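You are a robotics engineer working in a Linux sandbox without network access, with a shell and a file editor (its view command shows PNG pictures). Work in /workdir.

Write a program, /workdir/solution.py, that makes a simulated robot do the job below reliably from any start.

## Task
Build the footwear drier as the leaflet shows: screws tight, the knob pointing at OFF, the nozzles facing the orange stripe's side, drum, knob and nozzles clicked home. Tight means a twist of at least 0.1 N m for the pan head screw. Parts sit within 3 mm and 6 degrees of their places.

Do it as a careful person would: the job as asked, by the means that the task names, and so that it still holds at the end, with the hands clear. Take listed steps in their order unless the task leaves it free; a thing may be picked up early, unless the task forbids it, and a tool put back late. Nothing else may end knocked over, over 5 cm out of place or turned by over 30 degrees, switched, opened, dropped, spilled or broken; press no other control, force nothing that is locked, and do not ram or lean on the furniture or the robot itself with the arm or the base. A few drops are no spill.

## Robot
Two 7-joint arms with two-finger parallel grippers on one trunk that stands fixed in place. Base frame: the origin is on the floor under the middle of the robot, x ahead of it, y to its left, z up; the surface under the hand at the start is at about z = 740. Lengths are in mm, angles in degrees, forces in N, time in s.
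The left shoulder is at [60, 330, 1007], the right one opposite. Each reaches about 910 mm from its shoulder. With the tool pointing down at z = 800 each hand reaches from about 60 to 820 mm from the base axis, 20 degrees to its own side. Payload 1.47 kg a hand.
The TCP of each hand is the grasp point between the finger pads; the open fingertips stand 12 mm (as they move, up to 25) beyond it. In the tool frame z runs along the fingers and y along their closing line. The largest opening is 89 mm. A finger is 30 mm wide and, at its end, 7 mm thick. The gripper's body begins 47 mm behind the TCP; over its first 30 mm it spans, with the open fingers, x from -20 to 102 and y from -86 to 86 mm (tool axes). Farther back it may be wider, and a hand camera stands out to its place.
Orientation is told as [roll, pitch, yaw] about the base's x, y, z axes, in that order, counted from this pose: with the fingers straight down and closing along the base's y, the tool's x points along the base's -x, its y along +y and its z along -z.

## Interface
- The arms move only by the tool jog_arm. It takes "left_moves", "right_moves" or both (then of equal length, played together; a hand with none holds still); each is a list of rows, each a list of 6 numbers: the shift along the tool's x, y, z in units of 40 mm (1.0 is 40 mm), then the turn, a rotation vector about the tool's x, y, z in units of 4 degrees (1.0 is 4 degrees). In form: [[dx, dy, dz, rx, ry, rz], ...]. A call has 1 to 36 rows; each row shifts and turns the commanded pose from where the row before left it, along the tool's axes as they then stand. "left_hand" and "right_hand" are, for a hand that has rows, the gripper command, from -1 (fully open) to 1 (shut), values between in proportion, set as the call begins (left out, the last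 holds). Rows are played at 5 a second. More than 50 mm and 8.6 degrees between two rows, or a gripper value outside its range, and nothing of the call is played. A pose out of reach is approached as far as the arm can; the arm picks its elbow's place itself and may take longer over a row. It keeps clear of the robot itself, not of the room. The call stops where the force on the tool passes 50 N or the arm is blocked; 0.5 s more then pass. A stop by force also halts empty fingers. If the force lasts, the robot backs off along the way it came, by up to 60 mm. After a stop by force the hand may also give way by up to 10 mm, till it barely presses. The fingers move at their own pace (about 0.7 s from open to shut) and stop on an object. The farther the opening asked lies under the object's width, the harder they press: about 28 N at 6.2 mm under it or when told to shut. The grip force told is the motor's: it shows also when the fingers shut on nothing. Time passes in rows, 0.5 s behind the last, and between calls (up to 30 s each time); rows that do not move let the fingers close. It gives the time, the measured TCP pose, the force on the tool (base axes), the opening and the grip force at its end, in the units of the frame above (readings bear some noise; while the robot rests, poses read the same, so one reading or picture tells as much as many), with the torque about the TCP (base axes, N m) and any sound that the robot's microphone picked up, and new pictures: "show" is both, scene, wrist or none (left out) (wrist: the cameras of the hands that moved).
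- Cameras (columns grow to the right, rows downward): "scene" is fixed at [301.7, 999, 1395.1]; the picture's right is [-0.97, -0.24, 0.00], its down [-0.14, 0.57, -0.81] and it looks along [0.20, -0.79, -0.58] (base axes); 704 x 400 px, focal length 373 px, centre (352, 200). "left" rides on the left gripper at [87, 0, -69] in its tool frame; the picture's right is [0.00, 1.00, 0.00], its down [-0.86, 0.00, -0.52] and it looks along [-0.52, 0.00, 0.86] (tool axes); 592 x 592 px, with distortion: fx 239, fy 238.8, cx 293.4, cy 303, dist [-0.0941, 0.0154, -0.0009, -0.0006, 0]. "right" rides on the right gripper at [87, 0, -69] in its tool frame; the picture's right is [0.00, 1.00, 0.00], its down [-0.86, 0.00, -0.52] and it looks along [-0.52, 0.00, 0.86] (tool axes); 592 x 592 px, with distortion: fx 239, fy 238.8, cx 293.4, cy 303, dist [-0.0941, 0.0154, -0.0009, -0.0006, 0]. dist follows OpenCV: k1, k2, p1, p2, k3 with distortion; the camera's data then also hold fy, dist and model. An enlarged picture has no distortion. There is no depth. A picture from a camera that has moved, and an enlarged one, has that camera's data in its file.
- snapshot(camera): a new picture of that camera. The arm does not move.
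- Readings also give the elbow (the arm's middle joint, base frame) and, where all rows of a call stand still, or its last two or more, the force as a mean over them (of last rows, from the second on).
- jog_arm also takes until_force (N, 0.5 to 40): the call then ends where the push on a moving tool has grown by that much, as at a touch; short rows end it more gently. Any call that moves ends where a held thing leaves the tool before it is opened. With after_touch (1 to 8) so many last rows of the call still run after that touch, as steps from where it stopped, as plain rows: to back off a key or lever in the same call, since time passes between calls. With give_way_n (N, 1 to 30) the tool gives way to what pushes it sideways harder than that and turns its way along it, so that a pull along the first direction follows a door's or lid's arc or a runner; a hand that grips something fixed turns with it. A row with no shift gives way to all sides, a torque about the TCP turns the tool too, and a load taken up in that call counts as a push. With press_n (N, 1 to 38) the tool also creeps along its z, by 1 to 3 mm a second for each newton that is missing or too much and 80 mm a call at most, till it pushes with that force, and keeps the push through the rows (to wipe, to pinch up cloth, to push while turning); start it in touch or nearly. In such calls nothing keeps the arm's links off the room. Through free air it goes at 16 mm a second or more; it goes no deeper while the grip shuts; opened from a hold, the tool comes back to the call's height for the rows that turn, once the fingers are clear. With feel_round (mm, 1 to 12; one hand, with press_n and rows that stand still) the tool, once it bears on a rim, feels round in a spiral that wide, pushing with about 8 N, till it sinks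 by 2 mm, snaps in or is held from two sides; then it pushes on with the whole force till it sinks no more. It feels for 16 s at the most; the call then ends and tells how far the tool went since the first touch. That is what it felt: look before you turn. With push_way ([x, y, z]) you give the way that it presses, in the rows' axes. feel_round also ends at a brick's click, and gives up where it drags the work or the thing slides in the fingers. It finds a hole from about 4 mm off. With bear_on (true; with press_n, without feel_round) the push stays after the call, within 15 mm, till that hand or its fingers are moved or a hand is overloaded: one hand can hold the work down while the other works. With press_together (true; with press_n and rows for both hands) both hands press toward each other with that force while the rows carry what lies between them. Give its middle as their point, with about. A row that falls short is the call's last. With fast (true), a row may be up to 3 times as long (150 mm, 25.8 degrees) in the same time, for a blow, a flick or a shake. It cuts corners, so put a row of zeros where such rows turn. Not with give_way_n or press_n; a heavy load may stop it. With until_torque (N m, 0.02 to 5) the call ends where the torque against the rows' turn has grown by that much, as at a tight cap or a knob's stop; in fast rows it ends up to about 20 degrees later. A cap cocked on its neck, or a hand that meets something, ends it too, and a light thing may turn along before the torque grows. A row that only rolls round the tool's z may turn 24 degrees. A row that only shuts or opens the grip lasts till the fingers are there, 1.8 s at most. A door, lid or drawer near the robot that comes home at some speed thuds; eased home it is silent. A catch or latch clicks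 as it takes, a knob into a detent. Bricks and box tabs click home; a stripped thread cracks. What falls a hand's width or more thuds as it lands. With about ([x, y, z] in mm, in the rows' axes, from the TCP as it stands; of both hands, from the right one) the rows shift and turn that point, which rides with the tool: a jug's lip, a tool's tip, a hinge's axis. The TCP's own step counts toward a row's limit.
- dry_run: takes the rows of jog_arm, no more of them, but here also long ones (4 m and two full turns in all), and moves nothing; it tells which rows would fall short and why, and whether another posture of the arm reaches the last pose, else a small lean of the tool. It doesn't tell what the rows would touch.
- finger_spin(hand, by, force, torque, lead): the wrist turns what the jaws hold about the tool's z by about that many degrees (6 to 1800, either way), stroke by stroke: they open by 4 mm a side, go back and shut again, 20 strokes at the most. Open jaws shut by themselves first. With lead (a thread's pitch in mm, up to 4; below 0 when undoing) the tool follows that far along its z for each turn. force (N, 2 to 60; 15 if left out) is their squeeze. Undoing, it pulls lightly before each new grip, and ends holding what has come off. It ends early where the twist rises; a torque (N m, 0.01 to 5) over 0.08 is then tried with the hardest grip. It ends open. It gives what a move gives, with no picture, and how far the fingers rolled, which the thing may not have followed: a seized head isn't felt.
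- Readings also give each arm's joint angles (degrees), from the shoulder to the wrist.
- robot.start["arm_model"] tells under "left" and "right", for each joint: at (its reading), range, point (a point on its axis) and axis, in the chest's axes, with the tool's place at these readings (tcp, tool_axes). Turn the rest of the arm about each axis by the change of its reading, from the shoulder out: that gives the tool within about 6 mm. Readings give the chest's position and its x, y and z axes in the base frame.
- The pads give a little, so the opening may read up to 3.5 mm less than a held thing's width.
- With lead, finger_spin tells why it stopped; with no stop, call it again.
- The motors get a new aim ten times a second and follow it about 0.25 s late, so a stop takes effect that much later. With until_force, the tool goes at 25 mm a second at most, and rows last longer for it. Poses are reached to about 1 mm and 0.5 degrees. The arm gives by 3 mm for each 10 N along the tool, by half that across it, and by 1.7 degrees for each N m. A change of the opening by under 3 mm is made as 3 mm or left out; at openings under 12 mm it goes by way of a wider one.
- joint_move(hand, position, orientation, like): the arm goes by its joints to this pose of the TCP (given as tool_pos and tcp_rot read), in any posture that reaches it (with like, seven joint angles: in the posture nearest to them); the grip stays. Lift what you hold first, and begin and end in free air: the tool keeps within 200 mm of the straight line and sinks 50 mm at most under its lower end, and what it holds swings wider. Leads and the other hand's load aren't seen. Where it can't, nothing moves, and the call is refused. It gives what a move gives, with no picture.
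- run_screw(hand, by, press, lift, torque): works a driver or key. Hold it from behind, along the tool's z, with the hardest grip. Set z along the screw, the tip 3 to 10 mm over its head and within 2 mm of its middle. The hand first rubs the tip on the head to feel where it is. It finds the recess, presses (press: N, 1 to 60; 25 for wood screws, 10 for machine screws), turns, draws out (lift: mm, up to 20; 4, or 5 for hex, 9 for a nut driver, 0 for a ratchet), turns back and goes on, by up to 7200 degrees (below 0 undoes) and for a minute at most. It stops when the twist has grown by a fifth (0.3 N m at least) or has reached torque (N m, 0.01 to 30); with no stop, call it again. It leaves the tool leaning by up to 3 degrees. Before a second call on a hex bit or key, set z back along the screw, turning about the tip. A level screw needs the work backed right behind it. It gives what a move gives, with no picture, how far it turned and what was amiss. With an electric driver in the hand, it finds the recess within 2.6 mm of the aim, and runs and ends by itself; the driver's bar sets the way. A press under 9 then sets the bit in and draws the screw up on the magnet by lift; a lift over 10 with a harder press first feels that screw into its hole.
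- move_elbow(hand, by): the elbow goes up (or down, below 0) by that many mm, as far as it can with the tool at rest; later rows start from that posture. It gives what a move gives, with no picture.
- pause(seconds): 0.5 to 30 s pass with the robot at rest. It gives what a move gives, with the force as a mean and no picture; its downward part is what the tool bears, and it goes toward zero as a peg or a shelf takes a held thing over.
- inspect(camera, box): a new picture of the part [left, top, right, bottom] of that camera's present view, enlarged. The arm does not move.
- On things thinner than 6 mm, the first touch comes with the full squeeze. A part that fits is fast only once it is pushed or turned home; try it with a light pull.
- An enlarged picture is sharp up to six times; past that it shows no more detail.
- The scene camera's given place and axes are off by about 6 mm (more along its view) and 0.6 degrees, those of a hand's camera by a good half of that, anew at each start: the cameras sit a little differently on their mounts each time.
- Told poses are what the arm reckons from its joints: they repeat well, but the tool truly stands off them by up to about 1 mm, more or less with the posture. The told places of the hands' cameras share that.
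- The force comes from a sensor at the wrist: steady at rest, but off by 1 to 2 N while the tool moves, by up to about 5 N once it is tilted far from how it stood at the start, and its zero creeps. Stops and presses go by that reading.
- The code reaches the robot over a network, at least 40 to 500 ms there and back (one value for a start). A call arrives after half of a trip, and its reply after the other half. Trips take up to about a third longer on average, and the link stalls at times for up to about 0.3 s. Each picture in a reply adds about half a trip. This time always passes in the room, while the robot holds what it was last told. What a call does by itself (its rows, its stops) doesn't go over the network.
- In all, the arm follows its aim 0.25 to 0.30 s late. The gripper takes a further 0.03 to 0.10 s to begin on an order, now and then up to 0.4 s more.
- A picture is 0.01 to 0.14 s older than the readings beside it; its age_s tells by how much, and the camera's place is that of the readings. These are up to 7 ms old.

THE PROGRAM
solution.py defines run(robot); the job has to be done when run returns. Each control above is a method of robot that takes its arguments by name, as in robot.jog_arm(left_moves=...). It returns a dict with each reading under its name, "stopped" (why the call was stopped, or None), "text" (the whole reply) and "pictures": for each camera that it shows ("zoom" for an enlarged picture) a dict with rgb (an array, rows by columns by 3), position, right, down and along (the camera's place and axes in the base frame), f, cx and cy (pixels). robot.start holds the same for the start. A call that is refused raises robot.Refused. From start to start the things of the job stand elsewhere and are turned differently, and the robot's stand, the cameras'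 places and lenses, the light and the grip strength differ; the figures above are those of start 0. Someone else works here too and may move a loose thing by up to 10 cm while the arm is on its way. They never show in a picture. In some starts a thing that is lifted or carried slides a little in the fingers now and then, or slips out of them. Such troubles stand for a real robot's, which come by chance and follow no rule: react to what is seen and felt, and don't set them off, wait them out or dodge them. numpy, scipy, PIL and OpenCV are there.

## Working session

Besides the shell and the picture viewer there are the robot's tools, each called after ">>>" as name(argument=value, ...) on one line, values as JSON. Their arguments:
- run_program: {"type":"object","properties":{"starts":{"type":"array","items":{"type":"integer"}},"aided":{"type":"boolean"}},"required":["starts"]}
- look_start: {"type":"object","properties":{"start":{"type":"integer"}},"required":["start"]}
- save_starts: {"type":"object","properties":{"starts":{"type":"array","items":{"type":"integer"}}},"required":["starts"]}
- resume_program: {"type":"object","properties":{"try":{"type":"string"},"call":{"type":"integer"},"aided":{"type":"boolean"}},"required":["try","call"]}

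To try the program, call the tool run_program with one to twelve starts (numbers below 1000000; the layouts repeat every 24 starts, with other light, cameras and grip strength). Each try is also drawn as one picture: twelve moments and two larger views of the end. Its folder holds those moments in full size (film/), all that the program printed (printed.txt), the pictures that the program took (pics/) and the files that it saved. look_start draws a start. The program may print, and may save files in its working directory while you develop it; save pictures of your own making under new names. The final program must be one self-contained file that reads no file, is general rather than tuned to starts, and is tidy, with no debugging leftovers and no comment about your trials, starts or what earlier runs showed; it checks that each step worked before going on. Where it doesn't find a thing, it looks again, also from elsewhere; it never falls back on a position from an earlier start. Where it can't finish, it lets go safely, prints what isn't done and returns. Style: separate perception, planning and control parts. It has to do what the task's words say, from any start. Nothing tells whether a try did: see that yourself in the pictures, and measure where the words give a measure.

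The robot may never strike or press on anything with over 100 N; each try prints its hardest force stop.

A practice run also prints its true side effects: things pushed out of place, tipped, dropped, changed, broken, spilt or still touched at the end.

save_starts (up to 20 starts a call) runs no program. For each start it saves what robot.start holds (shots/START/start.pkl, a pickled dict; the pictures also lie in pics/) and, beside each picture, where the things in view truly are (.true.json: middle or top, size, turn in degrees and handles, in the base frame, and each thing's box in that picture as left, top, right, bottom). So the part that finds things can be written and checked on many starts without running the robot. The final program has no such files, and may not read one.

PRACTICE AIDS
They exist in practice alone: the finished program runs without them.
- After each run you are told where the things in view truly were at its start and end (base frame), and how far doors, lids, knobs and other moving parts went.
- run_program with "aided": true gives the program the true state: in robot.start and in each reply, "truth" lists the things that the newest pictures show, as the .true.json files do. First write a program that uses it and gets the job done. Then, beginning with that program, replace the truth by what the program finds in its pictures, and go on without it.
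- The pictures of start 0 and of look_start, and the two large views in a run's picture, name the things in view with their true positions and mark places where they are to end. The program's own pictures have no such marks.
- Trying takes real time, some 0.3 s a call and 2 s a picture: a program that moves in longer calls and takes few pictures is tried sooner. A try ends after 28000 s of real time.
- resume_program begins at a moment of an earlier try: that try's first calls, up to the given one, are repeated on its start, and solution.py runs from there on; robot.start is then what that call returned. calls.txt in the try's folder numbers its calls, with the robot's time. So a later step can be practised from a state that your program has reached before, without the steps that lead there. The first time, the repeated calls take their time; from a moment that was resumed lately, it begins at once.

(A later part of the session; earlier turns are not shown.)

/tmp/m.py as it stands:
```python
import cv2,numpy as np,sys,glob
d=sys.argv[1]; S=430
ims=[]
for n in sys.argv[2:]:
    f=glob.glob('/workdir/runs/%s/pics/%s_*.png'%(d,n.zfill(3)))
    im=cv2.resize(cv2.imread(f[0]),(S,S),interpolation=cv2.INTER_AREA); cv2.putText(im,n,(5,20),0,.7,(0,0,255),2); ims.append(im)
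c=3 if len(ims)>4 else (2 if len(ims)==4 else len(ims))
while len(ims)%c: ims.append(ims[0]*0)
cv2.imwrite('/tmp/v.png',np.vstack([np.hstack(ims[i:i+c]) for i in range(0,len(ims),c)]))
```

```bash
cd /workdir; cat dev/src/65_*.py
```

```text
class Seat:
    """The place of a part on a base (a thing, or the part in another seat). Heights count from that place.

    entry   the height at which the part meets the seat's rim
    loose   the height at which it comes to rest, before it is clicked or screwed home
    let_go  the height at which the fingers leave it to drop in, if they cannot follow it down
    """

    def __init__(self, kind, base, place, entry, loose=0.0, let_go=None):
        self.kind, self._base, self.place = kind, base, place
        self.entry, self.loose, self.let_go = entry, loose, let_go
        self.thing, self.sunk = None, 0.0       # the part in it, and how far that has been screwed in

    @property
    def base(self):
        return self._base.thing if isinstance(self._base, Seat) else self._base

    @property
    def is_filled(self):
        return self.thing is not None and self.thing.base is self.base is not None

    @property
    def home(self):
        return self.base.pose @ self.place

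    @property
    def lowest(self):
        return self.loose if self.let_go is None else self.let_go

    @property
    def target(self):
        """The pose to which the hand brings the part."""
        return self.home @ shift(z=self.lowest)

    @property
    def rise(self):
        """How far above the target the hand takes its last look."""
        return self.entry - self.lowest + 22

    def holds(self, thing):
        """Whether a part sits in the seat, loose or fast."""
        error = twist_of(inv(self.home) @ self.kind.turned_like(thing.pose, self.home))
        return norm(error[:2]) < 3 and -4 < error[2] < self.loose + 4 and norm(error[3:5]) < (12 if self.let_go else 6)

    def take(self, thing):
        """Notes that the part is in the seat. One that can turn there keeps its heading."""
        yaw = twist_of(inv(self.home) @ thing.pose)[5] if self.kind in (KNOB, NOZZLE) else 0
        self.thing, thing.base = thing, self.base
        thing.local = self.place @ shift(z=0 if thing.fast else self.loose - self.sunk) @ turn(Z, yaw)


class Hands:
    """The skills of the two arms: looking for things, taking them, and putting them in place."""

    SURVEY = {"left": ((380, 700), (620, 580), (400, 420), (660, 300), (400, 130), (620, 60)),
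              "right": ((400, -60), (640, -130), (640, -350), (400, -330))}
    PECKS = [(0, 0), (1, 0), (-1, 0), (0, 1), (0, -1), (2, 0), (-2, 0), (1, 1), (-1, -1), (1, -1), (-1, 1), (3, 0), (-3, 0)]
    TORQUE, RECESS = 0.25, 5                    # N m to which a screw is tightened; how deep the driver sits in its head

    def __init__(self, robot, world):
        self.world, self.arms = world, [Arm(robot, "left"), Arm(robot, "right")]
        self.shunned = []                               # tool poses at which something has gone wrong
        self.pressed = []                               # the parts that have been pressed home
        self.holster = Seat(DRIVER, world.one(JIG), shift(*HOLSTER, 11.5), entry=73)

    def planner(self, thing, **options):
        return Planner(self.world, thing, self.arms, self.shunned, **options)

    # ---- Travelling ----

    def _route(self, arm, goal, opening):
        points = [hand_cloud(round(width))[0][::3] for width in (arm.opening, opening) if width is not None]
        if arm.load is not None:
            points.append(load_points(arm.load.kind, inv(arm.load.local)))
        unseen = max((thing.kind.height for thing in self.world.missing()), default=0)
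        relief = Relief(self.world.besides(arm.load), TABLE + unseen)
        return route(arm.shoulder, relief, arm.aim, goal, np.vstack(points), arm.twist)

    def _follow(self, arm, poses, goal, opening):
        if opening is not None and abs(opening - arm.opening) > 2:
            arm.move(poses[0])
        arm.move(*poses, opening=opening)
        arm.raise_elbow()
        arm.move(goal)

    def park(self, arm):
        if not arm.parked:
            poses = self._route(arm, arm.parking, None)
            if poses is not None:
                self._follow(arm, poses, arm.parking, None)
            if poses is None or not arm.raise_elbow():
                arm.unwind(arm.parking)
            arm.parked = True

    def travel(self, arm, goal, opening=None):
        """Takes the hand over all things to the goal. The other arm makes room first."""
        for other in self.arms:
            if other is not arm:
                self.park(other)
        poses = self._route(arm, goal, opening)
        if poses is None:
            self.park(arm)
            poses = self._route(arm, goal, opening)
        if poses is None:
            raise Trouble(f"the {arm.side} hand has no way to its goal")
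        arm.parked = False
        self._follow(arm, poses, goal, opening)

    # ---- Looking ----

    def look(self, arm, *clouds):
        """The hand's view, and enlarged views of the clouds of points."""
        view = arm.look()
        label_colours(view, arm.table_hue)
        self.world.blank_room(view)
        self.world.notice_gone(view)
        return [view] + [enlarged for points in clouds for enlarged in arm.enlarge(view, points)]

    def survey(self, offset=(0, 0), yaw=180):
        """Views of the whole table, for each arm."""
        views = {arm: [] for arm in self.arms}
        for arm in self.arms:
            for place in self.SURVEY[arm.side]:
                pose = pointing_down((*np.add(place, offset), TABLE + 320), yaw, 28)
                if np.isfinite(Posture(arm.shoulder, pose[None]).strain(lenient=1)[0]):
                    self.travel(arm, pose, Arm.WIDEST)
                    views[arm].append(arm.look())
        return views

    def first_survey(self):
        """Surveys the table, and learns from it how each camera sits and what colour it gives the table."""
        world, by_arm = self.world, self.survey()
        for arm, views in by_arm.items():
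            arm.mount = fit_mount(views, arm.mount, arm.opening)
            arm.table_hue = table_hue(views)
            for view in views:
                label_colours(view, arm.table_hue)
        everything = sum(by_arm.values(), [])
        world.outline_table(everything)
        world.discover(everything, (EASEL, CASE, PLATE, RACK))
        for (arm, views), kinds in zip(by_arm.items(), ((CASE, PLATE), (CASE, RACK))):
            bodies = [thing for thing in world.besides() if thing.kind in kinds]
            if bodies:
                arm.mount = arm.mount @ fit_tilt(bodies, views, inv(arm.mount)[:3, 3])
        for view in everything:
            world.blank_room(view)
        for thing in world.besides():
            thing.pose = Search(thing.kind, everything, world.besides(thing)).refine(thing.pose, 2.0, False)[0]
        return everything

    def later_survey(self, offset, yaw):
        by_arm = self.survey(offset, yaw)
        for arm, views in by_arm.items():
            for view in views:
                label_colours(view, arm.table_hue)
                self.world.blank_room(view)
                self.world.notice_gone(view)
        return sum(by_arm.values(), [])

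    def overlook(self, thing, earlier, *clouds):
        """Views of a thing from a good side, other than that of the earlier views."""
        arm, tool = plan_view(self.arms, self.world, thing, [view.eye for view in earlier])
        if arm is None:
            return []
        self.travel(arm, tool, Arm.WIDEST)
        return self.look(arm, *clouds or [thing.corners()])

    def examine(self, thing):
        """Looks closely at where a thing is thought to be, from two sides if it is large or in doubt."""
        views = self.overlook(thing, [])
        if views and (thing.kind in (CASE, PLATE) or self.world.locate(thing, views) < World.SURE):
            self.world.locate(thing, views + self.overlook(thing, views))

    def track_down(self, views):
        """Takes in what the views show of the missing things, and examines the likely places of the rest."""
        self.world.discover(views, INVENTORY)
        refuted = collections.defaultdict(list)
        for thing in self.world.missing():
            for tumbled in (False, False, True) + (False,) * 3 * (thing.kind is SCREW):
                pose, merit = self.world.search(thing, views, away_from(refuted[thing.kind]), tumbled)
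                if merit > 0:
                    thing.pose = pose
                    self.examine(thing)
                    if thing.found:
                        break
                    refuted[thing.kind].append(carry(pose, thing.kind.heart))

    def find_missing(self):
        """Looks for each missing thing where it was last, and then all over the table from new sides."""
        for thing in self.world.missing():
            if thing.local is not None:
                self.examine(thing)
        for offset, yaw in (((0, 0), 180), ((-30, 90), 150), ((20, -90), 210)):
            if self.world.missing():
                self.track_down(self.later_survey(offset, yaw))
        if self.world.missing():
            raise Trouble(f"the {self.world.missing()[0].kind.name} cannot be found")

    # ---- Taking and putting ----

    def grasp(self, move):
        """Takes hold of a thing. Returns False, without doing so, if it is not where the move expects it."""
        arm, thing = move.arm, move.thing
        with self.shunning(move.start @ move.grip):
            self.travel(arm, shift(z=HOVER) @ move.start @ move.grip, pick_opening(move.width))
            views = self.look(arm, thing.corners())
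            if thing.base is None:
                self.world.locate(thing, views)
            elif not self.world.refit(thing, views):
                raise Trouble(f"the {thing.kind.name} is not where it was")
            start = thing.kind.turned_like(thing.pose, move.start)
            distance, angle = gap(start @ shift(*thing.kind.heart), move.start @ shift(*thing.kind.heart))
            if not thing.found or distance > 4 or angle > 5:
                return False
            self._descend(arm, thing, start @ move.grip)
            arm.set_opening(0)
            if not -4.5 - 3 * (thing.kind is SCREW) < arm.opening - move.width < 3:
                width = arm.opening
                arm.set_opening(pick_opening(move.width))
                raise Trouble(f"the fingers shut to {width:.0f} mm on the {thing.kind.name}")
        error = twist_of(inv(start @ move.grip) @ arm.pose) * (1, 0, 1, 0, 1, 0)        # the pads settle the rest
        thing.base, thing.local, arm.load = arm, inv(move.grip @ pose_of(error)), thing
        return True

    @contextlib.contextmanager
    def shunning(self, tool):
        """Keeps later plans away from this pose of the tool, if trouble arises."""
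        try:
            yield
        except Trouble:
            self.shunned.append(tool)
            raise

    def _descend(self, arm, thing, tool):
        """Lowers the open hand round a thing. Where the fingertips must all but touch the ground, it feels for it."""
        clearance = carry(tool, hand_cloud(round(arm.opening))[0])[:, 2].min() - thing.corners()[:, 2].min()
        arm.move(shift(z=HOVER - 10) @ tool)
        if clearance < 2 and thing.base is None and not arm.touch(shift(z=2) @ tool, 8, 5):
            if arm.touch(shift(z=-clearance - 2.5) @ tool, 3, 0.5) and arm.pose[2, 3] < tool[2, 3] + 2:
                tool = shift(z=arm.pose[2, 3] + max(clearance, 0.8) - tool[2, 3]) @ tool
        arm.touch(tool, 8, 5)
        if gap(arm.pose, tool)[0] > 3:
            raise Trouble(f"the hand met something on its way down to the {thing.kind.name}")

    def release(self, arm, base=None):
        """Opens the fingers a little and lifts them clear."""
        arm.load.ride_on(base)
        arm.load = None
        arm.set_opening(release_opening(arm.opening + 1))
        arm.rise(10, stride=5)
        arm.rise(HOVER - 10)

    def deliver(self, move, seat=None):
        """Carries the held thing to the move's goal; if it has slid too far for that, it is set down elsewhere."""
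        arm, thing = move.arm, move.thing
        for _ in range(4):
            rise = seat.rise if move.final else HOVER
            self.travel(arm, shift(z=rise) @ move.goal @ move.grip)
            foot = thing.corners()[thing.corners()[:, 2] < thing.corners()[:, 2].min() + 50]
            views = self.look(arm, np.vstack([foot, foot - move.final * rise * Z]))
            self.world.refit_held(thing, views)
            if move.final and not self.world.refit(seat.base, views):
                raise Trouble(f"the {seat.base.kind.name} is not where it was")
            goal = thing.kind.turned_like(seat.target, move.goal) if move.final else move.goal
            distance, angle = gap(goal @ inv(thing.local), move.goal @ move.grip)
            if distance < 6 and angle < 4:
                return self.insert(arm, seat, goal) if move.final else self.set_down(arm, goal)
            planner = self.planner(thing)
            move = move.final and planner.direct(seat.target, seat.rise) or planner.aside()
            if move is None:
                break
        raise Trouble(f"the {thing.kind.name} sits badly in the fingers")

    def set_down(self, arm, goal):
        tool = goal @ inv(arm.load.local)
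        arm.move(shift(z=25) @ tool)
        if not arm.touch(shift(z=4) @ tool, 6, 3):
            arm.touch(shift(z=-4) @ tool, 3, 0.7)
        thing = arm.load
        self.release(arm)
        thing.pose = goal

    def insert(self, arm, seat, goal):
        """Lowers the held part into its seat, trying round about if it lands on the rim, and checks that it is in."""
        thing, delicate = arm.load, seat.let_go is not None
        tool, spacing = shift(z=-seat.lowest) @ goal @ inv(thing.local), 1.0 if delicate else 1.8
        sight = unit((thing.heart - carry(arm.pose, arm.mount[:3, 3])) * (1, 1, 0))
        arm.snapped, height = False, seat.entry + 11
        with self.shunning(tool):
            for along, aside in self.PECKS:
                aim = moved(tool, spacing * (along * sight + aside * np.cross(Z, sight)))
                arm.move(shift(z=height + 4) @ aim, stride=10)
                if delicate:
                    arm.touch(shift(z=seat.entry + 3) @ aim, 3, 2)
                    arm.touch(shift(z=seat.lowest) @ aim, 2, 0.5)
                else:
                    arm.touch(shift(z=seat.lowest - 1) @ aim, 4, 1.5)
                    arm.press(6, 2.5)
                height = arm.pose[2, 3] - tool[2, 3]
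                if height < seat.entry - 2.3:
                    break
                arm.rise(4 if delicate else 6, stride=3)
            else:
                raise Trouble(f"the {thing.kind.name} does not go into its seat")
            if not delicate:
                if height > seat.loose + 1:
                    arm.press(14, 3)
                arm.ease()
                if arm.pose[2, 3] - tool[2, 3] > seat.loose + 4:
                    raise Trouble(f"the {thing.kind.name} sticks above its seat")
            thing.fast = arm.snapped
            self.release(arm)
            seat.take(thing)
            self.confirm(arm, seat)

    def is_seated(self, seat, views):
        """Whether the views show the part in its seat. If they do not seem to, it is looked at from two more sides."""
        thing = seat.thing
        for attempt in range(3):
            if attempt:
                views = self.overlook(thing, views) + views[:2 * (attempt - 1)]
            before = thing.local
            seated = self.world.measure(thing, views) and seat.holds(thing)
            thing.local = thing.local if seated else before
            seat.take(thing)
            if seated:
                return True
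        return False

    def confirm(self, arm, seat):
        if not self.is_seated(seat, self.look(arm, seat.thing.corners())):
            raise Trouble(f"the {seat.kind.name} is not in its seat")

    def check(self, stand, seats):
        """Looks whether the case or the jig is still in its place, and all that shows of the parts seated on it."""
        def showing():
            return (seat for seat in seats
                    if seat.is_filled and seat.thing.rides_on(stand) and not self.world.is_covered(seat.thing))

        views = self.overlook(stand, [], stand.corners(), *(seat.thing.corners() for seat in showing()))
        plate = self.world.one(PLATE)
        if not self.world.refit(plate if plate.base is stand else stand, views[:1]):
            self.examine(stand)
        for seat in showing():
            thing = seat.thing
            zooms = sorted((view for view in views[1:] if view.frames(thing.corners()).all()), key=lambda view: view.focal)
            if stand.found and not self.is_seated(seat, views[:1] + zooms[-1:]):
                thing.ride_on(None)
                self.examine(thing)

    def click(self, seat):
        """Presses a part home with the shut fingertips till it clicks, or for a second time with all force."""
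        thing = seat.thing
        arm, tool = plan_press(self.arms, Relief(self.world.besides()), carry(thing.pose, thing.kind.height * Z))
        if arm is None:
            raise Trouble(f"no hand can press on the {thing.kind.name}")
        self.travel(arm, shift(z=25) @ tool, 0)
        arm.snapped, arm.idle_force = False, 0.0
        arm.move(shift(z=8) @ tool)
        arm.touch(shift(z=-8) @ tool, 3, 1.5)
        for force in (12, 22, 31, 38, 38):
            if not arm.snapped:
                arm.press(force, 2.5)
        arm.ease()
        sunk = tool[2, 3] - arm.pose[2, 3]
        arm.rise(10, stride=5)
        arm.rise(HOVER - 20)
        thing.fast = arm.snapped or (thing in self.pressed and sunk > seat.loose - 2)
        self.pressed.append(thing)
        seat.take(thing)
        self.confirm(arm, seat)
        if not thing.fast:
            raise Trouble(f"the {thing.kind.name} has not clicked")

    def straighten(self, seat):
        """Turns a seated part till it points the right way."""
        thing = seat.thing
        for _ in range(4):
            error = twist_of(inv(thing.pose) @ seat.home)[5]
            if abs(error) < 3:
                return
            move = self.planner(thing).direct(thing.pose @ turn(Z, error), 0)
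            if move is None:
                break
            if self.grasp(move):
                try:
                    move.arm.move(thing.pose @ turn(Z, twist_of(inv(thing.pose) @ seat.home)[5]) @ inv(thing.local), stride=2)
                finally:
                    self.release(move.arm, seat.base)
                self.confirm(move.arm, seat)
        raise Trouble(f"the {thing.kind.name} does not point the right way")

    def drag(self, arm, path):
        """Draws the held case along the path, with the gripped wall a little off the table."""
        case, grip = arm.load, inv(arm.load.local)
        try:
            for pose in path:
                if arm.touch(shift(z=3) @ pose @ grip, 25, 5):
                    break
            arm.touch(shift(z=-3) @ arm.aim, 10, 1)
        finally:
            self.release(arm)
            case.pose = upright(case.pose)
        self.examine(case)

    def drive(self, move, seat):
        """Sets the held screwdriver on a screw and turns it. The screw is fast if it is then tight and down."""
        arm, driver, screw = move.arm, move.thing, seat.thing
        self.travel(arm, shift(z=20) @ move.goal @ move.grip)
        views = self.look(arm, np.vstack([screw.corners(), driver.pose[:3, 3] + 30 * Z]))
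        if not self.world.refit_held(driver, views) or not self.world.measure(screw, views):
            raise Trouble("the screw and the screwdriver's tip are not both seen")
        seat.take(screw)
        plumb = pointing_down((0, 0, 0), heading(-arm.aim[:3, 0]))
        on_head = moved(plumb, carry(screw.pose, SCREW.height * Z) - carry(plumb, driver.local[:3, 3]))
        arm.move(shift(z=15) @ on_head)
        arm.move(shift(z=6) @ on_head, stride=5)
        stopped = next(filter(None, (arm.run_screw(self.TORQUE) for _ in range(8))), "")
        lowest = arm.pose
        arm.rise(8, stride=4)
        arm.rise(22)
        views = self.look(arm, np.vstack([screw.corners(), driver.pose[:3, 3] + 30 * Z]))
        self.world.refit_held(driver, views)
        proud = carry(inv(seat.home) @ lowest, driver.local[:3, 3])[2] + self.RECESS - SCREW.height
        seat.sunk = np.clip(seat.loose - proud, 0, seat.loose)
        seat.take(screw)
        screw.fast = self.world.measure(screw, views) and "grown" in stopped and proud < 2.5
        seat.take(screw)

    def free(self, arm):
        """Leaves the hand empty: the screwdriver goes back to its holster, a part onto the table."""
        thing = arm.load
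        if thing is None:
            return
        arm.pause()
        if arm.is_empty():
            arm.load = None
            return self.world.lose(thing)
        planner = self.planner(thing)
        move = thing.kind is DRIVER and planner.direct(self.holster.target, self.holster.rise)
        if move:
            return self.deliver(move, self.holster)
        move = planner.aside() or planner.anyhow()
        if move is None:
            raise Trouble(f"there is no room to set the {thing.kind.name} down")
        self.travel(arm, shift(z=HOVER) @ move.goal @ move.grip)
        self.set_down(arm, move.goal)
```

```bash
cd /workdir; cat dev/src/70_*.py; cat dev/hook.py; cat dev/over.sh dev/replay.py dev/m.py
```

```text
# ======================================================================================================
# JOB
# ======================================================================================================

class Job:
    """The leaflet's steps. Each can be taken up again from wherever it was left."""

    TRIES = 8

    def __init__(self, robot):
        self.world = World()
        self.hands = Hands(robot, self.world)
        case = self.world.one(CASE)
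        motor = Seat(MOTOR, case, shift(0, 12, FLOOR), entry=7.5)
        drum = Seat(DRUM, motor, shift(z=23), entry=9, loose=1)
        heaters = [Seat(HEATER, case, shift(x, 0, FLOOR), entry=14) for x in (-58, 58)]
        air_filter = Seat(FILTER, case, shift(0, 60, FLOOR), entry=14.5)
        timer = Seat(TIMER, case, shift(0, -48, FLOOR), entry=9)
        plate = Seat(PLATE, case, shift(z=LEDGE), entry=7)
        screws = [Seat(SCREW, plate, shift(*at, -10), entry=16, loose=6, let_go=12) for at in SCREW_HOLES]
        pod = Seat(POD, plate, shift(0, 45, 6), entry=9)
        knob = Seat(KNOB, timer, shift(z=LEDGE + 7.7 - FLOOR), entry=13, loose=0.9)
        pipes = [Seat(LONG_PIPE if at[1] > 0 else SHORT_PIPE, plate, shift(*at, 6), entry=24) for at in SOCKETS]
        nozzles = [Seat(NOZZLE, pipe, shift(z=pipe.kind.height - 14), entry=14, loose=4.8) for pipe in reversed(pipes)]
        self.steps = [
            ("find the parts", self.take_stock, [None]),
            ("set the case within reach", self.bring_case_near, [None]),
            ("put the motor in its ring", self.install, [motor]),
            ("click the drum on the motor", self.snap_on, [drum]),
            ("put the heaters in", self.install, heaters),
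            ("put the filter and the timer in", self.install, [air_filter, timer]),
            ("check the inside", self.check_inside, [None]),
            ("put the plate on", self.install, [plate]),
            ("put the screws in their holes", self.install, screws),
            ("tighten the screws", self.tighten, screws),
            ("put the screwdriver back", self.install, [self.hands.holster]),
            ("put the scent pod in", self.install, [pod]),
            ("click the knob on, pointing at OFF", self.snap_on, [knob]),
            ("put the pipes in", self.install, pipes),
            ("click the nozzles on, facing the stripe", self.snap_on, nozzles),
            ("check the drier", self.check_last, [None])]
        self.inner_seats = [motor, drum, *heaters, air_filter, timer]
        self.outer_seats = [plate, *screws, pod, knob, *pipes, *nozzles]

    def run(self):
        """Goes through the steps. After trouble it looks what is amiss and starts over, passing what is still done."""
        troubles, at = collections.Counter(), (0, None)
        while True:
            try:
                if troubles:
                    self.recover()
                for index, (_, step, seats) in enumerate(self.steps):
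                    for seat in seats:
                        at = index, seat
                        self.do(step, seat)
                print("The footwear drier is built.")
                break
            except Trouble as trouble:
                troubles[at] += 1
                if troubles[at] >= self.TRIES:
                    print(f"Stopped, as {trouble}. Not done: {'; '.join(step[0] for step in self.steps[at[0]:])}.")
                    break
        self.stand_clear()

    @staticmethod
    def do(step, seat):
        return step() if seat is None else step(seat)

    def recover(self):
        for arm in self.hands.arms:
            self.hands.free(arm)
        if self.world.one(CASE).found:
            self.hands.check(self.world.one(CASE), self.outer_seats if self.is_closed() else self.inner_seats)
        if self.hands.holster.is_filled and self.is_closed():
            self.hands.check(self.world.one(JIG), [self.hands.holster])

    def is_closed(self):
        """Whether the plate lies on the case, well or badly."""
        return self.world.one(PLATE).found and self.world.one(PLATE).heart[2] > TABLE + 30

    def check_inside(self):
        if not self.is_closed():
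            self.check(self.world.one(CASE), self.inner_seats)

    def check_last(self):
        self.check(self.world.one(JIG), [self.hands.holster])
        self.check(self.world.one(CASE), self.outer_seats)
        for seat in self.outer_seats:
            if seat.kind in (KNOB, NOZZLE):
                self.hands.straighten(seat)

    def check(self, stand, seats):
        self.hands.check(stand, seats)
        for seat in seats:
            if not seat.is_filled:
                raise Trouble(f"the {seat.kind.name} has left its seat")

    def stand_clear(self):
        for arm in self.hands.arms:
            for action in (self.hands.free, self.hands.free, self.hands.park):
                with contextlib.suppress(Trouble):
                    action(arm)

    def take_stock(self):
        if self.world.edges is None:
            self.hands.track_down(self.hands.first_survey())
        self.hands.find_missing()

    def carry_out(self, move, seat=None):
        if self.hands.grasp(move):
            move.thing.fast = False
            self.hands.deliver(move, seat)

    def bring_case_near(self):
        """Draws the case to where the left hand can stand upright over all of it, after clearing the way."""
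        hands, arm = self.hands, self.hands.arms[0]
        for _ in range(0 if self.is_closed() else 14):
            hands.find_missing()
            path, blockers = case_place(self.world, arm.shoulder)
            if gap(path[0], path[-1])[0] < 1 and gap(path[0], path[-1])[1] < 1:
                return
            if blockers:
                keep_out = [Body(CASE.shape, pose) for pose in path]
                move = next(filter(None, (hands.planner(thing).aside(keep_out) for thing in blockers)), None)
            else:
                move = plan_drag(self.world, arm, path, hands.shunned)
            if move is None:
                return
            if blockers:
                self.carry_out(move)
            elif hands.grasp(move):
                hands.drag(arm, path)

    def install(self, seat):
        """Brings a part to its seat, by way of the table and after clearing the way where that is needed."""
        hands, last = self.hands, None
        for arm in () if seat.is_filled else hands.arms:
            hands.free(arm)
        for _ in range(12):
            if seat.is_filled:
                return
            hands.find_missing()
            parts = [thing for thing in self.world.all_of(seat.kind) if thing.base is None]
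            parts.sort(key=lambda thing: (thing is not last, thing.pose[2, 2] < 0.9, norm(thing.heart - seat.home[:3, 3])))
            for part in parts:
                if seat.holds(part):
                    return seat.take(part)
            plans = itertools.chain(
                (hands.planner(part).toward(seat.target, seat.rise) for part in parts),
                (plan_clearing(self.world, part, hands.arms, hands.shunned, seat.target, seat.rise) for part in parts))
            move = next(filter(None, plans), None)
            if move is None:
                for part in parts:
                    hands.examine(part)
                raise Trouble(f"no way is found to bring the {seat.kind.name} to its seat")
            last = move.thing if move.thing in parts else last
            self.carry_out(move, seat)
        raise Trouble(f"the {seat.kind.name} has not come to its seat")

    def snap_on(self, seat):
        self.install(seat)
        if not seat.thing.fast:
            self.hands.click(seat)
        if seat.kind in (KNOB, NOZZLE):
            self.hands.straighten(seat)

    def tighten(self, seat):
        """Takes the screwdriver from behind, anew if it has swung in the fingers, and drives the screw home."""
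        hands, driver = self.hands, self.world.one(DRIVER)
        for _ in range(5):
            if seat.thing.fast:
                return
            if driver.base not in hands.arms or angle_between(driver.local[:3, 2], -Z) > 1.5:
                self.install(hands.holster)
            over_head = seat.home @ shift(z=seat.loose + SCREW.height + 6)
            move = hands.planner(driver, grips=Grips([pointing_down((0, 0, 180))], [32], [0])).direct(over_head, 20)
            if move is None:
                raise Trouble("the screwdriver cannot be brought over the screw")
            if driver.base is move.arm or hands.grasp(move):
                hands.drive(move, seat)
        raise Trouble("the screw does not get tight")


def run(robot):
    Job(robot).run()


# ---------------- development hook: logging, records for replay, saved states ----------------
import os, re, pickle, time, resource, traceback
_LOG = open('log.txt', 'w', buffering=1); _S = dict(t=0, n=0, truth=[], job=None, views=[])
def r1(x, n=1): return np.round(np.asarray(x, float), n).tolist()
def log(*a): print('%6.1f #%d' % (_S['t'], _S['n']), *a, file=_LOG)
_NAMES = {'drier case': CASE, 'socket plate': PLATE, 'blower motor': MOTOR, 'blower drum': DRUM, 'heater block': HEATER, 'air filter': FILTER, 'clockwork timer': TIMER, 'scent pod': POD, 'timer knob': KNOB, 'long pipe': LONG_PIPE, 'short pipe': SHORT_PIPE, 'pan head screw': SCREW, 'air nozzle': NOZZLE}
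def err(thing):
    c = [t for t in _S['truth'] if _NAMES.get(t['name']) is thing.kind]
    if not c or thing.local is None: return ''
    t = min(c, key=lambda t: norm(t['centre'] - thing.centre))
    return 'ERR%s tilt %d/%s' % (r1(thing.centre - t['centre']), angle_between(thing.pose[:3, 2], Z), t.get('tilt', 0)) + (' yaw%+d' % wrap(heading(thing.pose[:3, 0]) - t['yaw']) if len(thing.kind.spins) == 1 else '')
_CALLS = open('calls.log', 'w', buffering=1); _SEEN = set()
def _strays(truth):
    w = _S['job'].world
    for t in truth:
        c = [x for x in w.things if x.kind is _NAMES.get(t['name']) and x.local is not None]
        if c and len(c) == len(w.all_of(c[0].kind)):
            x = min(c, key=lambda x: norm(x.centre - t['centre'])); key = (t['name'], *np.round(np.array(t['centre']) / 10))
            if norm(x.centre - t['centre']) > 7 and key not in _SEEN: _SEEN.add(key); log('STRAY', t['name'], 'is', r1(t['centre'], 0), 'tilt', t.get('tilt'), 'yaw', t['yaw'], 'believed', r1(x.centre, 0), 'held' if isinstance(x.base, Arm) else 'seated' if x.base else 'loose')
_call0 = Arm._call
def _call(self, name, **k):
    try: r = _call0(self, name, **k)
    except Trouble as t: log('REFUSED', t); raise
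    _S['n'] += 1; _S['t'] = r.get('time_s', _S['t'])
    if r.get('truth'): _S['truth'] = r['truth'] + (_S['truth'] if name == 'inspect' else [])
    if name == 'snapshot': _strays(r.get('truth') or [])
    if name not in ('snapshot', 'inspect'):
        print(_S['n'], _S['t'], name, self.side[0], {a: len(b) if a.endswith('moves') else b for a, b in k.items()}, *(r.get(self.side + '_' + a) for a in ('tool_pos', 'tcp_rot', 'wrist_force', 'opening', 'joint angles', 'elbow')), r.get('stopped'), r.get('heard'), [l for l in r.get('text', '').splitlines() if not re.match(r'[a-z_ ]+: ', l)], file=_CALLS)
    o = {a: b for a, b in k.items() if a in ('until_force', 'press_n', 'by')}; s = self.side
    if 'pictures' in r and name in ('snapshot', 'inspect'): return r
    if o or r.get('stopped') or r.get('heard'):
        log('   .', s[0], name[:4], *('%s=%.3g' % (a[:5], b) for a, b in o.items()), r[s + '_tool_pos'], 'F', r[s + '_wrist_force'], 'o', r[s + '_opening'], 'TOUCH' if 'as much as was asked' in (r.get('stopped') or '') else (r.get('stopped') or '')[:90], r.get('heard') or '', r.get('turned') or '')
    return r
Arm._call = _call
def _wrap(cls, name, before=None, after=None):
    f = getattr(cls, name)
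    def g(*a, **k):
        t = time.process_time(); pre = before(*a, **k) if before else None
        r = f(*a, **k)
        if after: log(after(r, pre, *a, **k), '[%.0fs]' % (time.process_time() - t) if time.process_time() - t > 3 else '')
        return r
    setattr(cls, name, g)
def desc(m):
    if not m: return 'NONE'
    a, b = m.start @ m.grip, m.goal @ m.grip; P = Posture(m.arm.shoulder, np.array([a, b]))
    return '%s %s c%.1f w%d lean %d/%d tw %d/%d %s->%s %s' % (m.thing.kind.name, m.arm.side[0], m.cost, m.width, angle_between(a[:3, 2], -Z), angle_between(b[:3, 2], -Z), *P.twist, r1(a[:3, 3], 0), r1(b[:3, 3], 0), 'FINAL' if m.final else '')
_fit0 = fit; _FITS = []
def fit(*a, **k):
    r = _fit0(*a, **k); _FITS.append(round(r[1], 2)); return r
def dump(tag, world, thing, views):
    """everything needed to repeat a fit offline"""
    def v(x):
        x = copy.copy(x); d = dict(x.__dict__, rgb=cv2.imencode('.png', x.rgb)[1], screens=[(b.pose, next(o for o in range(100) if hand_shape(o) is b.shape)) for b in x.screens])
        if x.labels is not None: d['labels'] = cv2.imencode('.png', x.labels)[1]
        return d
    os.makedirs('d', exist_ok=True)
    pickle.dump(dict(state=state(_S['job']), index=thing and world.things.index(thing), views=[v(x) for x in views], truth=_S['truth']), open('d/%04d_%s.pkl' % (_S['n'], tag), 'wb'))
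def state(job):
    w, arms = job.world, job.hands.arms; ref = lambda b: None if b is None else ('a', arms.index(b)) if b in arms else ('t', w.things.index(b))
    seats = [s for _, _, ss in job.steps for s in ss if s]
    return dict(edges=w.edges, things=[(t.local, ref(t.base), t.found, dict(fast=t.fast)) for t in w.things], seats=[(ref(s.thing), s.sunk) for s in seats], shunned=job.hands.shunned,
                arms=[{k: ref(x) if k == 'load' else x for k, x in a.__dict__.items() if k != 'robot'} for a in arms], n=_S['n'], step=_S.get('step'))
def restore(job, st):
    w, arms = job.world, job.hands.arms; de = lambda r: None if r is None else (arms if r[0] == 'a' else w.things)[r[1]]
    w.edges = st['edges']; job.hands.shunned[:] = st['shunned']
    for t, (l, b, f, m) in zip(w.things, st['things']): t.local, t.base, t.found, t.fast = l, de(b), f, m['fast']
    for s, (t, c) in zip([s for _, _, ss in job.steps for s in ss if s], st['seats']): s.thing, s.sunk = de(t), c
    for a, d in zip(arms, st['arms']): a.__dict__.update(d); a.load = de(d['load'])
def _pre(tag):
    def pre(w, thing, views): dump(tag, w, thing, views); _FITS.clear(); return thing.pose.copy()
    return pre
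def _delta(pre, t): return r1(np.r_[t.centre - carry(pre, t.shape.centre), twist_of(inv(pre) @ t.kind.turned_like(t.pose, pre))[3:]])
_wrap(World, 'locate', _pre('locate'), lambda r, pre, w, t, v: '  locate %s %.2f at %s d%s %s' % (t.kind.name, r, r1(t.heart, 0), _delta(pre, t), err(t)))
_wrap(World, 'refit_held', _pre('held'), lambda r, pre, w, t, v: '  held %s %s d%s %s' % (t.kind.name, _FITS, _delta(pre, t), err(t)))
_wrap(World, 'measure', _pre('measure'), lambda r, pre, w, t, v: '  measure %s %s d%s %s' % (t.kind.name, _FITS, _delta(pre, t), err(t)))
_wrap(World, 'refit', lambda w, t, v: t.pose.copy(), lambda r, pre, w, t, v: '    refit %s %s %s d%s %s' % (t.kind.name, r, _FITS[-1], _delta(pre, t), err(t)))
_wrap(World, 'discover', lambda w, v, k: len(k) > 4 and dump('survey', w, None, v), lambda r, pre, w, v, k: 'discover; missing %s' % [t.kind.name for t in w.missing()] if len(k) > 4 else '')
_wrap(Hands, 'grasp', lambda h, m: log('GRASP', desc(m)), lambda r, pre, h, m: '  grasped %s o %.1f' % (r, m.arm.opening))
_wrap(Hands, 'insert', lambda h, a, s, g: log(' insert: tool z at place %.1f entry %.1f loose %.1f idle %.1f' % ((g @ inv(a.load.local))[2, 3] - s.lowest, s.entry, s.loose, a.idle_force)))
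_wrap(Hands, 'click', lambda h, s: log(' click', s.kind.name))
_wrap(Hands, 'drag', lambda h, a, p: log(' drag', r1(p[0][:2, 3], 0), r1(p[-1][:2, 3], 0), round(gap(p[0], p[-1])[1])))
_wrap(Hands, 'check', lambda h, t, s: log('CHECK', t.kind.name))
_wrap(Hands, 'drive', None, lambda r, pre, h, m, s: '  driven fast %s sunk %.1f' % (s.thing.fast, s.sunk))
_wrap(Hands, 'examine', lambda h, t: log('EXAMINE', t.kind.name, r1(t.heart, 0)))
_wrap(Hands, 'survey', lambda h, *a: log('SURVEY', a))
_wrap(Arm, 'unwind', lambda h, *a: log('UNWIND'))
_wrap(Planner, 'toward', None, lambda r, pre, p, *a: ' plan ' + ('ok' if r else 'NONE ' + p.kind.name))
_t0 = Trouble.__init__
def _trouble(self, *a): Exception.__init__(self, *a); log('TROUBLE', *a); dump('trouble', _S['job'].world, None, [])
Trouble.__init__ = _trouble
_do0 = Job.do
def _do(self, step, seat):
    index = [(s, x) for _, s, xs in self.steps for x in xs].index((step, seat)); _S['step'] = index
    if index > _S.get('stop', 99): raise KeyboardInterrupt
    if index > _S.get('far', -1):
        _S['far'] = index
        log('STEP', index, step.__name__, seat.kind.name if seat else '', 'cpu %.0f rss %d' % (time.process_time(), resource.getrusage(0).ru_maxrss / 1000))
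        dump('step%d' % index, self.world, None, [])
    return _do0(step, seat)
Job.do = _do
def run(robot):
    resumed = 'arm_model' not in robot.start
    if resumed:
        st = pickle.load(open(open('/workdir/dev/resume.txt').read().strip(), 'rb'))['state']
        s0 = pickle.load(open('/workdir/shots/0/start.pkl', 'rb')); robot.start = {**s0, **{k: v for k, v in robot.start.items() if k != 'pictures'}}
    job = _S['job'] = Job(robot)
    if os.path.exists('/workdir/dev/stop.txt'): _S['stop'] = int(open('/workdir/dev/stop.txt').read())
    if resumed: restore(job, st); _S['far'], _S['n'] = st['step'] - 1, st['n']
    try: job.run()
    except KeyboardInterrupt: pass
    except Exception: log('CRASH', traceback.format_exc()); raise
    log('END cpu %.0f rss %d' % (time.process_time(), resource.getrusage(0).ru_maxrss / 1000))
#!/bin/bash
# over.sh RUNPREFIX: troubles and strays of each start
for d in /workdir/runs/$1_start*; do echo "== $(basename $d) $(tail -1 $d/log.txt | cut -c1-60) real $(( ($(stat -c %Y $d/log.txt) - $(stat -c %Y $d/solution.py)) / 60 ))min"; grep -E "TROUBLE|STRAY|CRASH|REFUSED|UNWIND|passed its limit" $d/log.txt | cut -c1-${W:-135} | head -${N:-7}; done
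"""exec(open('/workdir/dev/replay.py').read()); W,thing,views,truth,arms = replay('028_start0',601)"""
import sys; sys.path.insert(0,'/workdir/dev')
from load import *
load(globals(),'70')
_NAMES = {'drier case': CASE, 'socket plate': PLATE, 'blower motor': MOTOR, 'blower drum': DRUM, 'heater block': HEATER, 'air filter': FILTER, 'clockwork timer': TIMER, 'scent pod': POD, 'timer knob': KNOB, 'long pipe': LONG_PIPE, 'short pipe': SHORT_PIPE, 'pan head screw': SCREW, 'air nozzle': NOZZLE}
def dumps(run,tag=''): return sorted(glob.glob('/workdir/runs/%s/d/*_%s*.pkl'%(run,tag)))
def replay(run,n=None,tag=''):
    f=run if n is None else glob.glob('/workdir/runs/%s/d/%04d_%s*.pkl'%(run,n,tag))[0]
    d=pickle.load(open(f,'rb')); st=d['state']; W=World(); W.edges=st['edges']
    arms=[Arm.__new__(Arm) for _ in st['arms']]; de=lambda r: None if r is None else (arms if r[0]=='a' else W.things)[r[1]]
    for t,(l,b,fo,*more) in zip(W.things,st['things']):
        t.local,t.base,t.found=l,de(b),fo
        if more: t.__dict__.update(more[0])
    for a,x in zip(arms,st['arms']): a.__dict__.update(x); a.load=de(x['load'])
    views=[]
    for x in d['views']:
        v=View.__new__(View); v.__dict__.update(x); v.rgb=cv2.imdecode(x['rgb'],1); v.screens=[Body(hand_shape(o),p) for p,o in x['screens']]
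        if x['labels'] is not None: v.labels=cv2.imdecode(x['labels'],0)
        views.append(v)
    W.st=st
    return W,None if d['index'] is None else W.things[d['index']],views,d['truth'],arms
def err(thing,truth):
    c=[t for t in truth if _NAMES.get(t['name']) is thing.kind]
    if not c: return None
    t=min(c,key=lambda t: norm(t['centre']-thing.centre))
    return np.r_[thing.centre-t['centre'],wrap(heading(thing.pose[:3,0])-t['yaw']) if len(thing.kind.spins)==1 else 0,angle_between(thing.pose[:3,2],Z)-t.get('tilt',0)]
"""montage of a run's pictures by call number: m.py 028_start2 354 355 (the picture at or before that call)"""
import cv2,numpy as np,sys,glob,os
d='/workdir/runs/'+sys.argv[1]; S=int(os.environ.get('S',400))
calls=[int(l.split()[0]) for l in open(d+'/calls.txt') if l.split()[-1] in('snapshot','inspect')]
pics=sorted((f for f in glob.glob(d+'/pics/*.png') if int(os.path.basename(f).split('_')[0])),key=lambda f:int(os.path.basename(f).split('_')[0]))
pics=pics[-len(calls):] if len(pics)>=len(calls) else pics
ims=[]
for n in sys.argv[2:]:
    i=max(k for k,c in enumerate(calls) if c<=int(n))
    im=cv2.resize(cv2.imread(pics[i]),(S,S),interpolation=cv2.INTER_AREA); cv2.putText(im,str(calls[i]),(5,20),0,.7,(0,0,255),2); ims.append(im)
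c=3 if len(ims)>4 else (2 if len(ims)==4 else len(ims))
while len(ims)%c: ims.append(ims[0]*0)
cv2.imwrite('/tmp/v.png',np.vstack([np.hstack(ims[i:i+c]) for i in range(0,len(ims),c)]))
```

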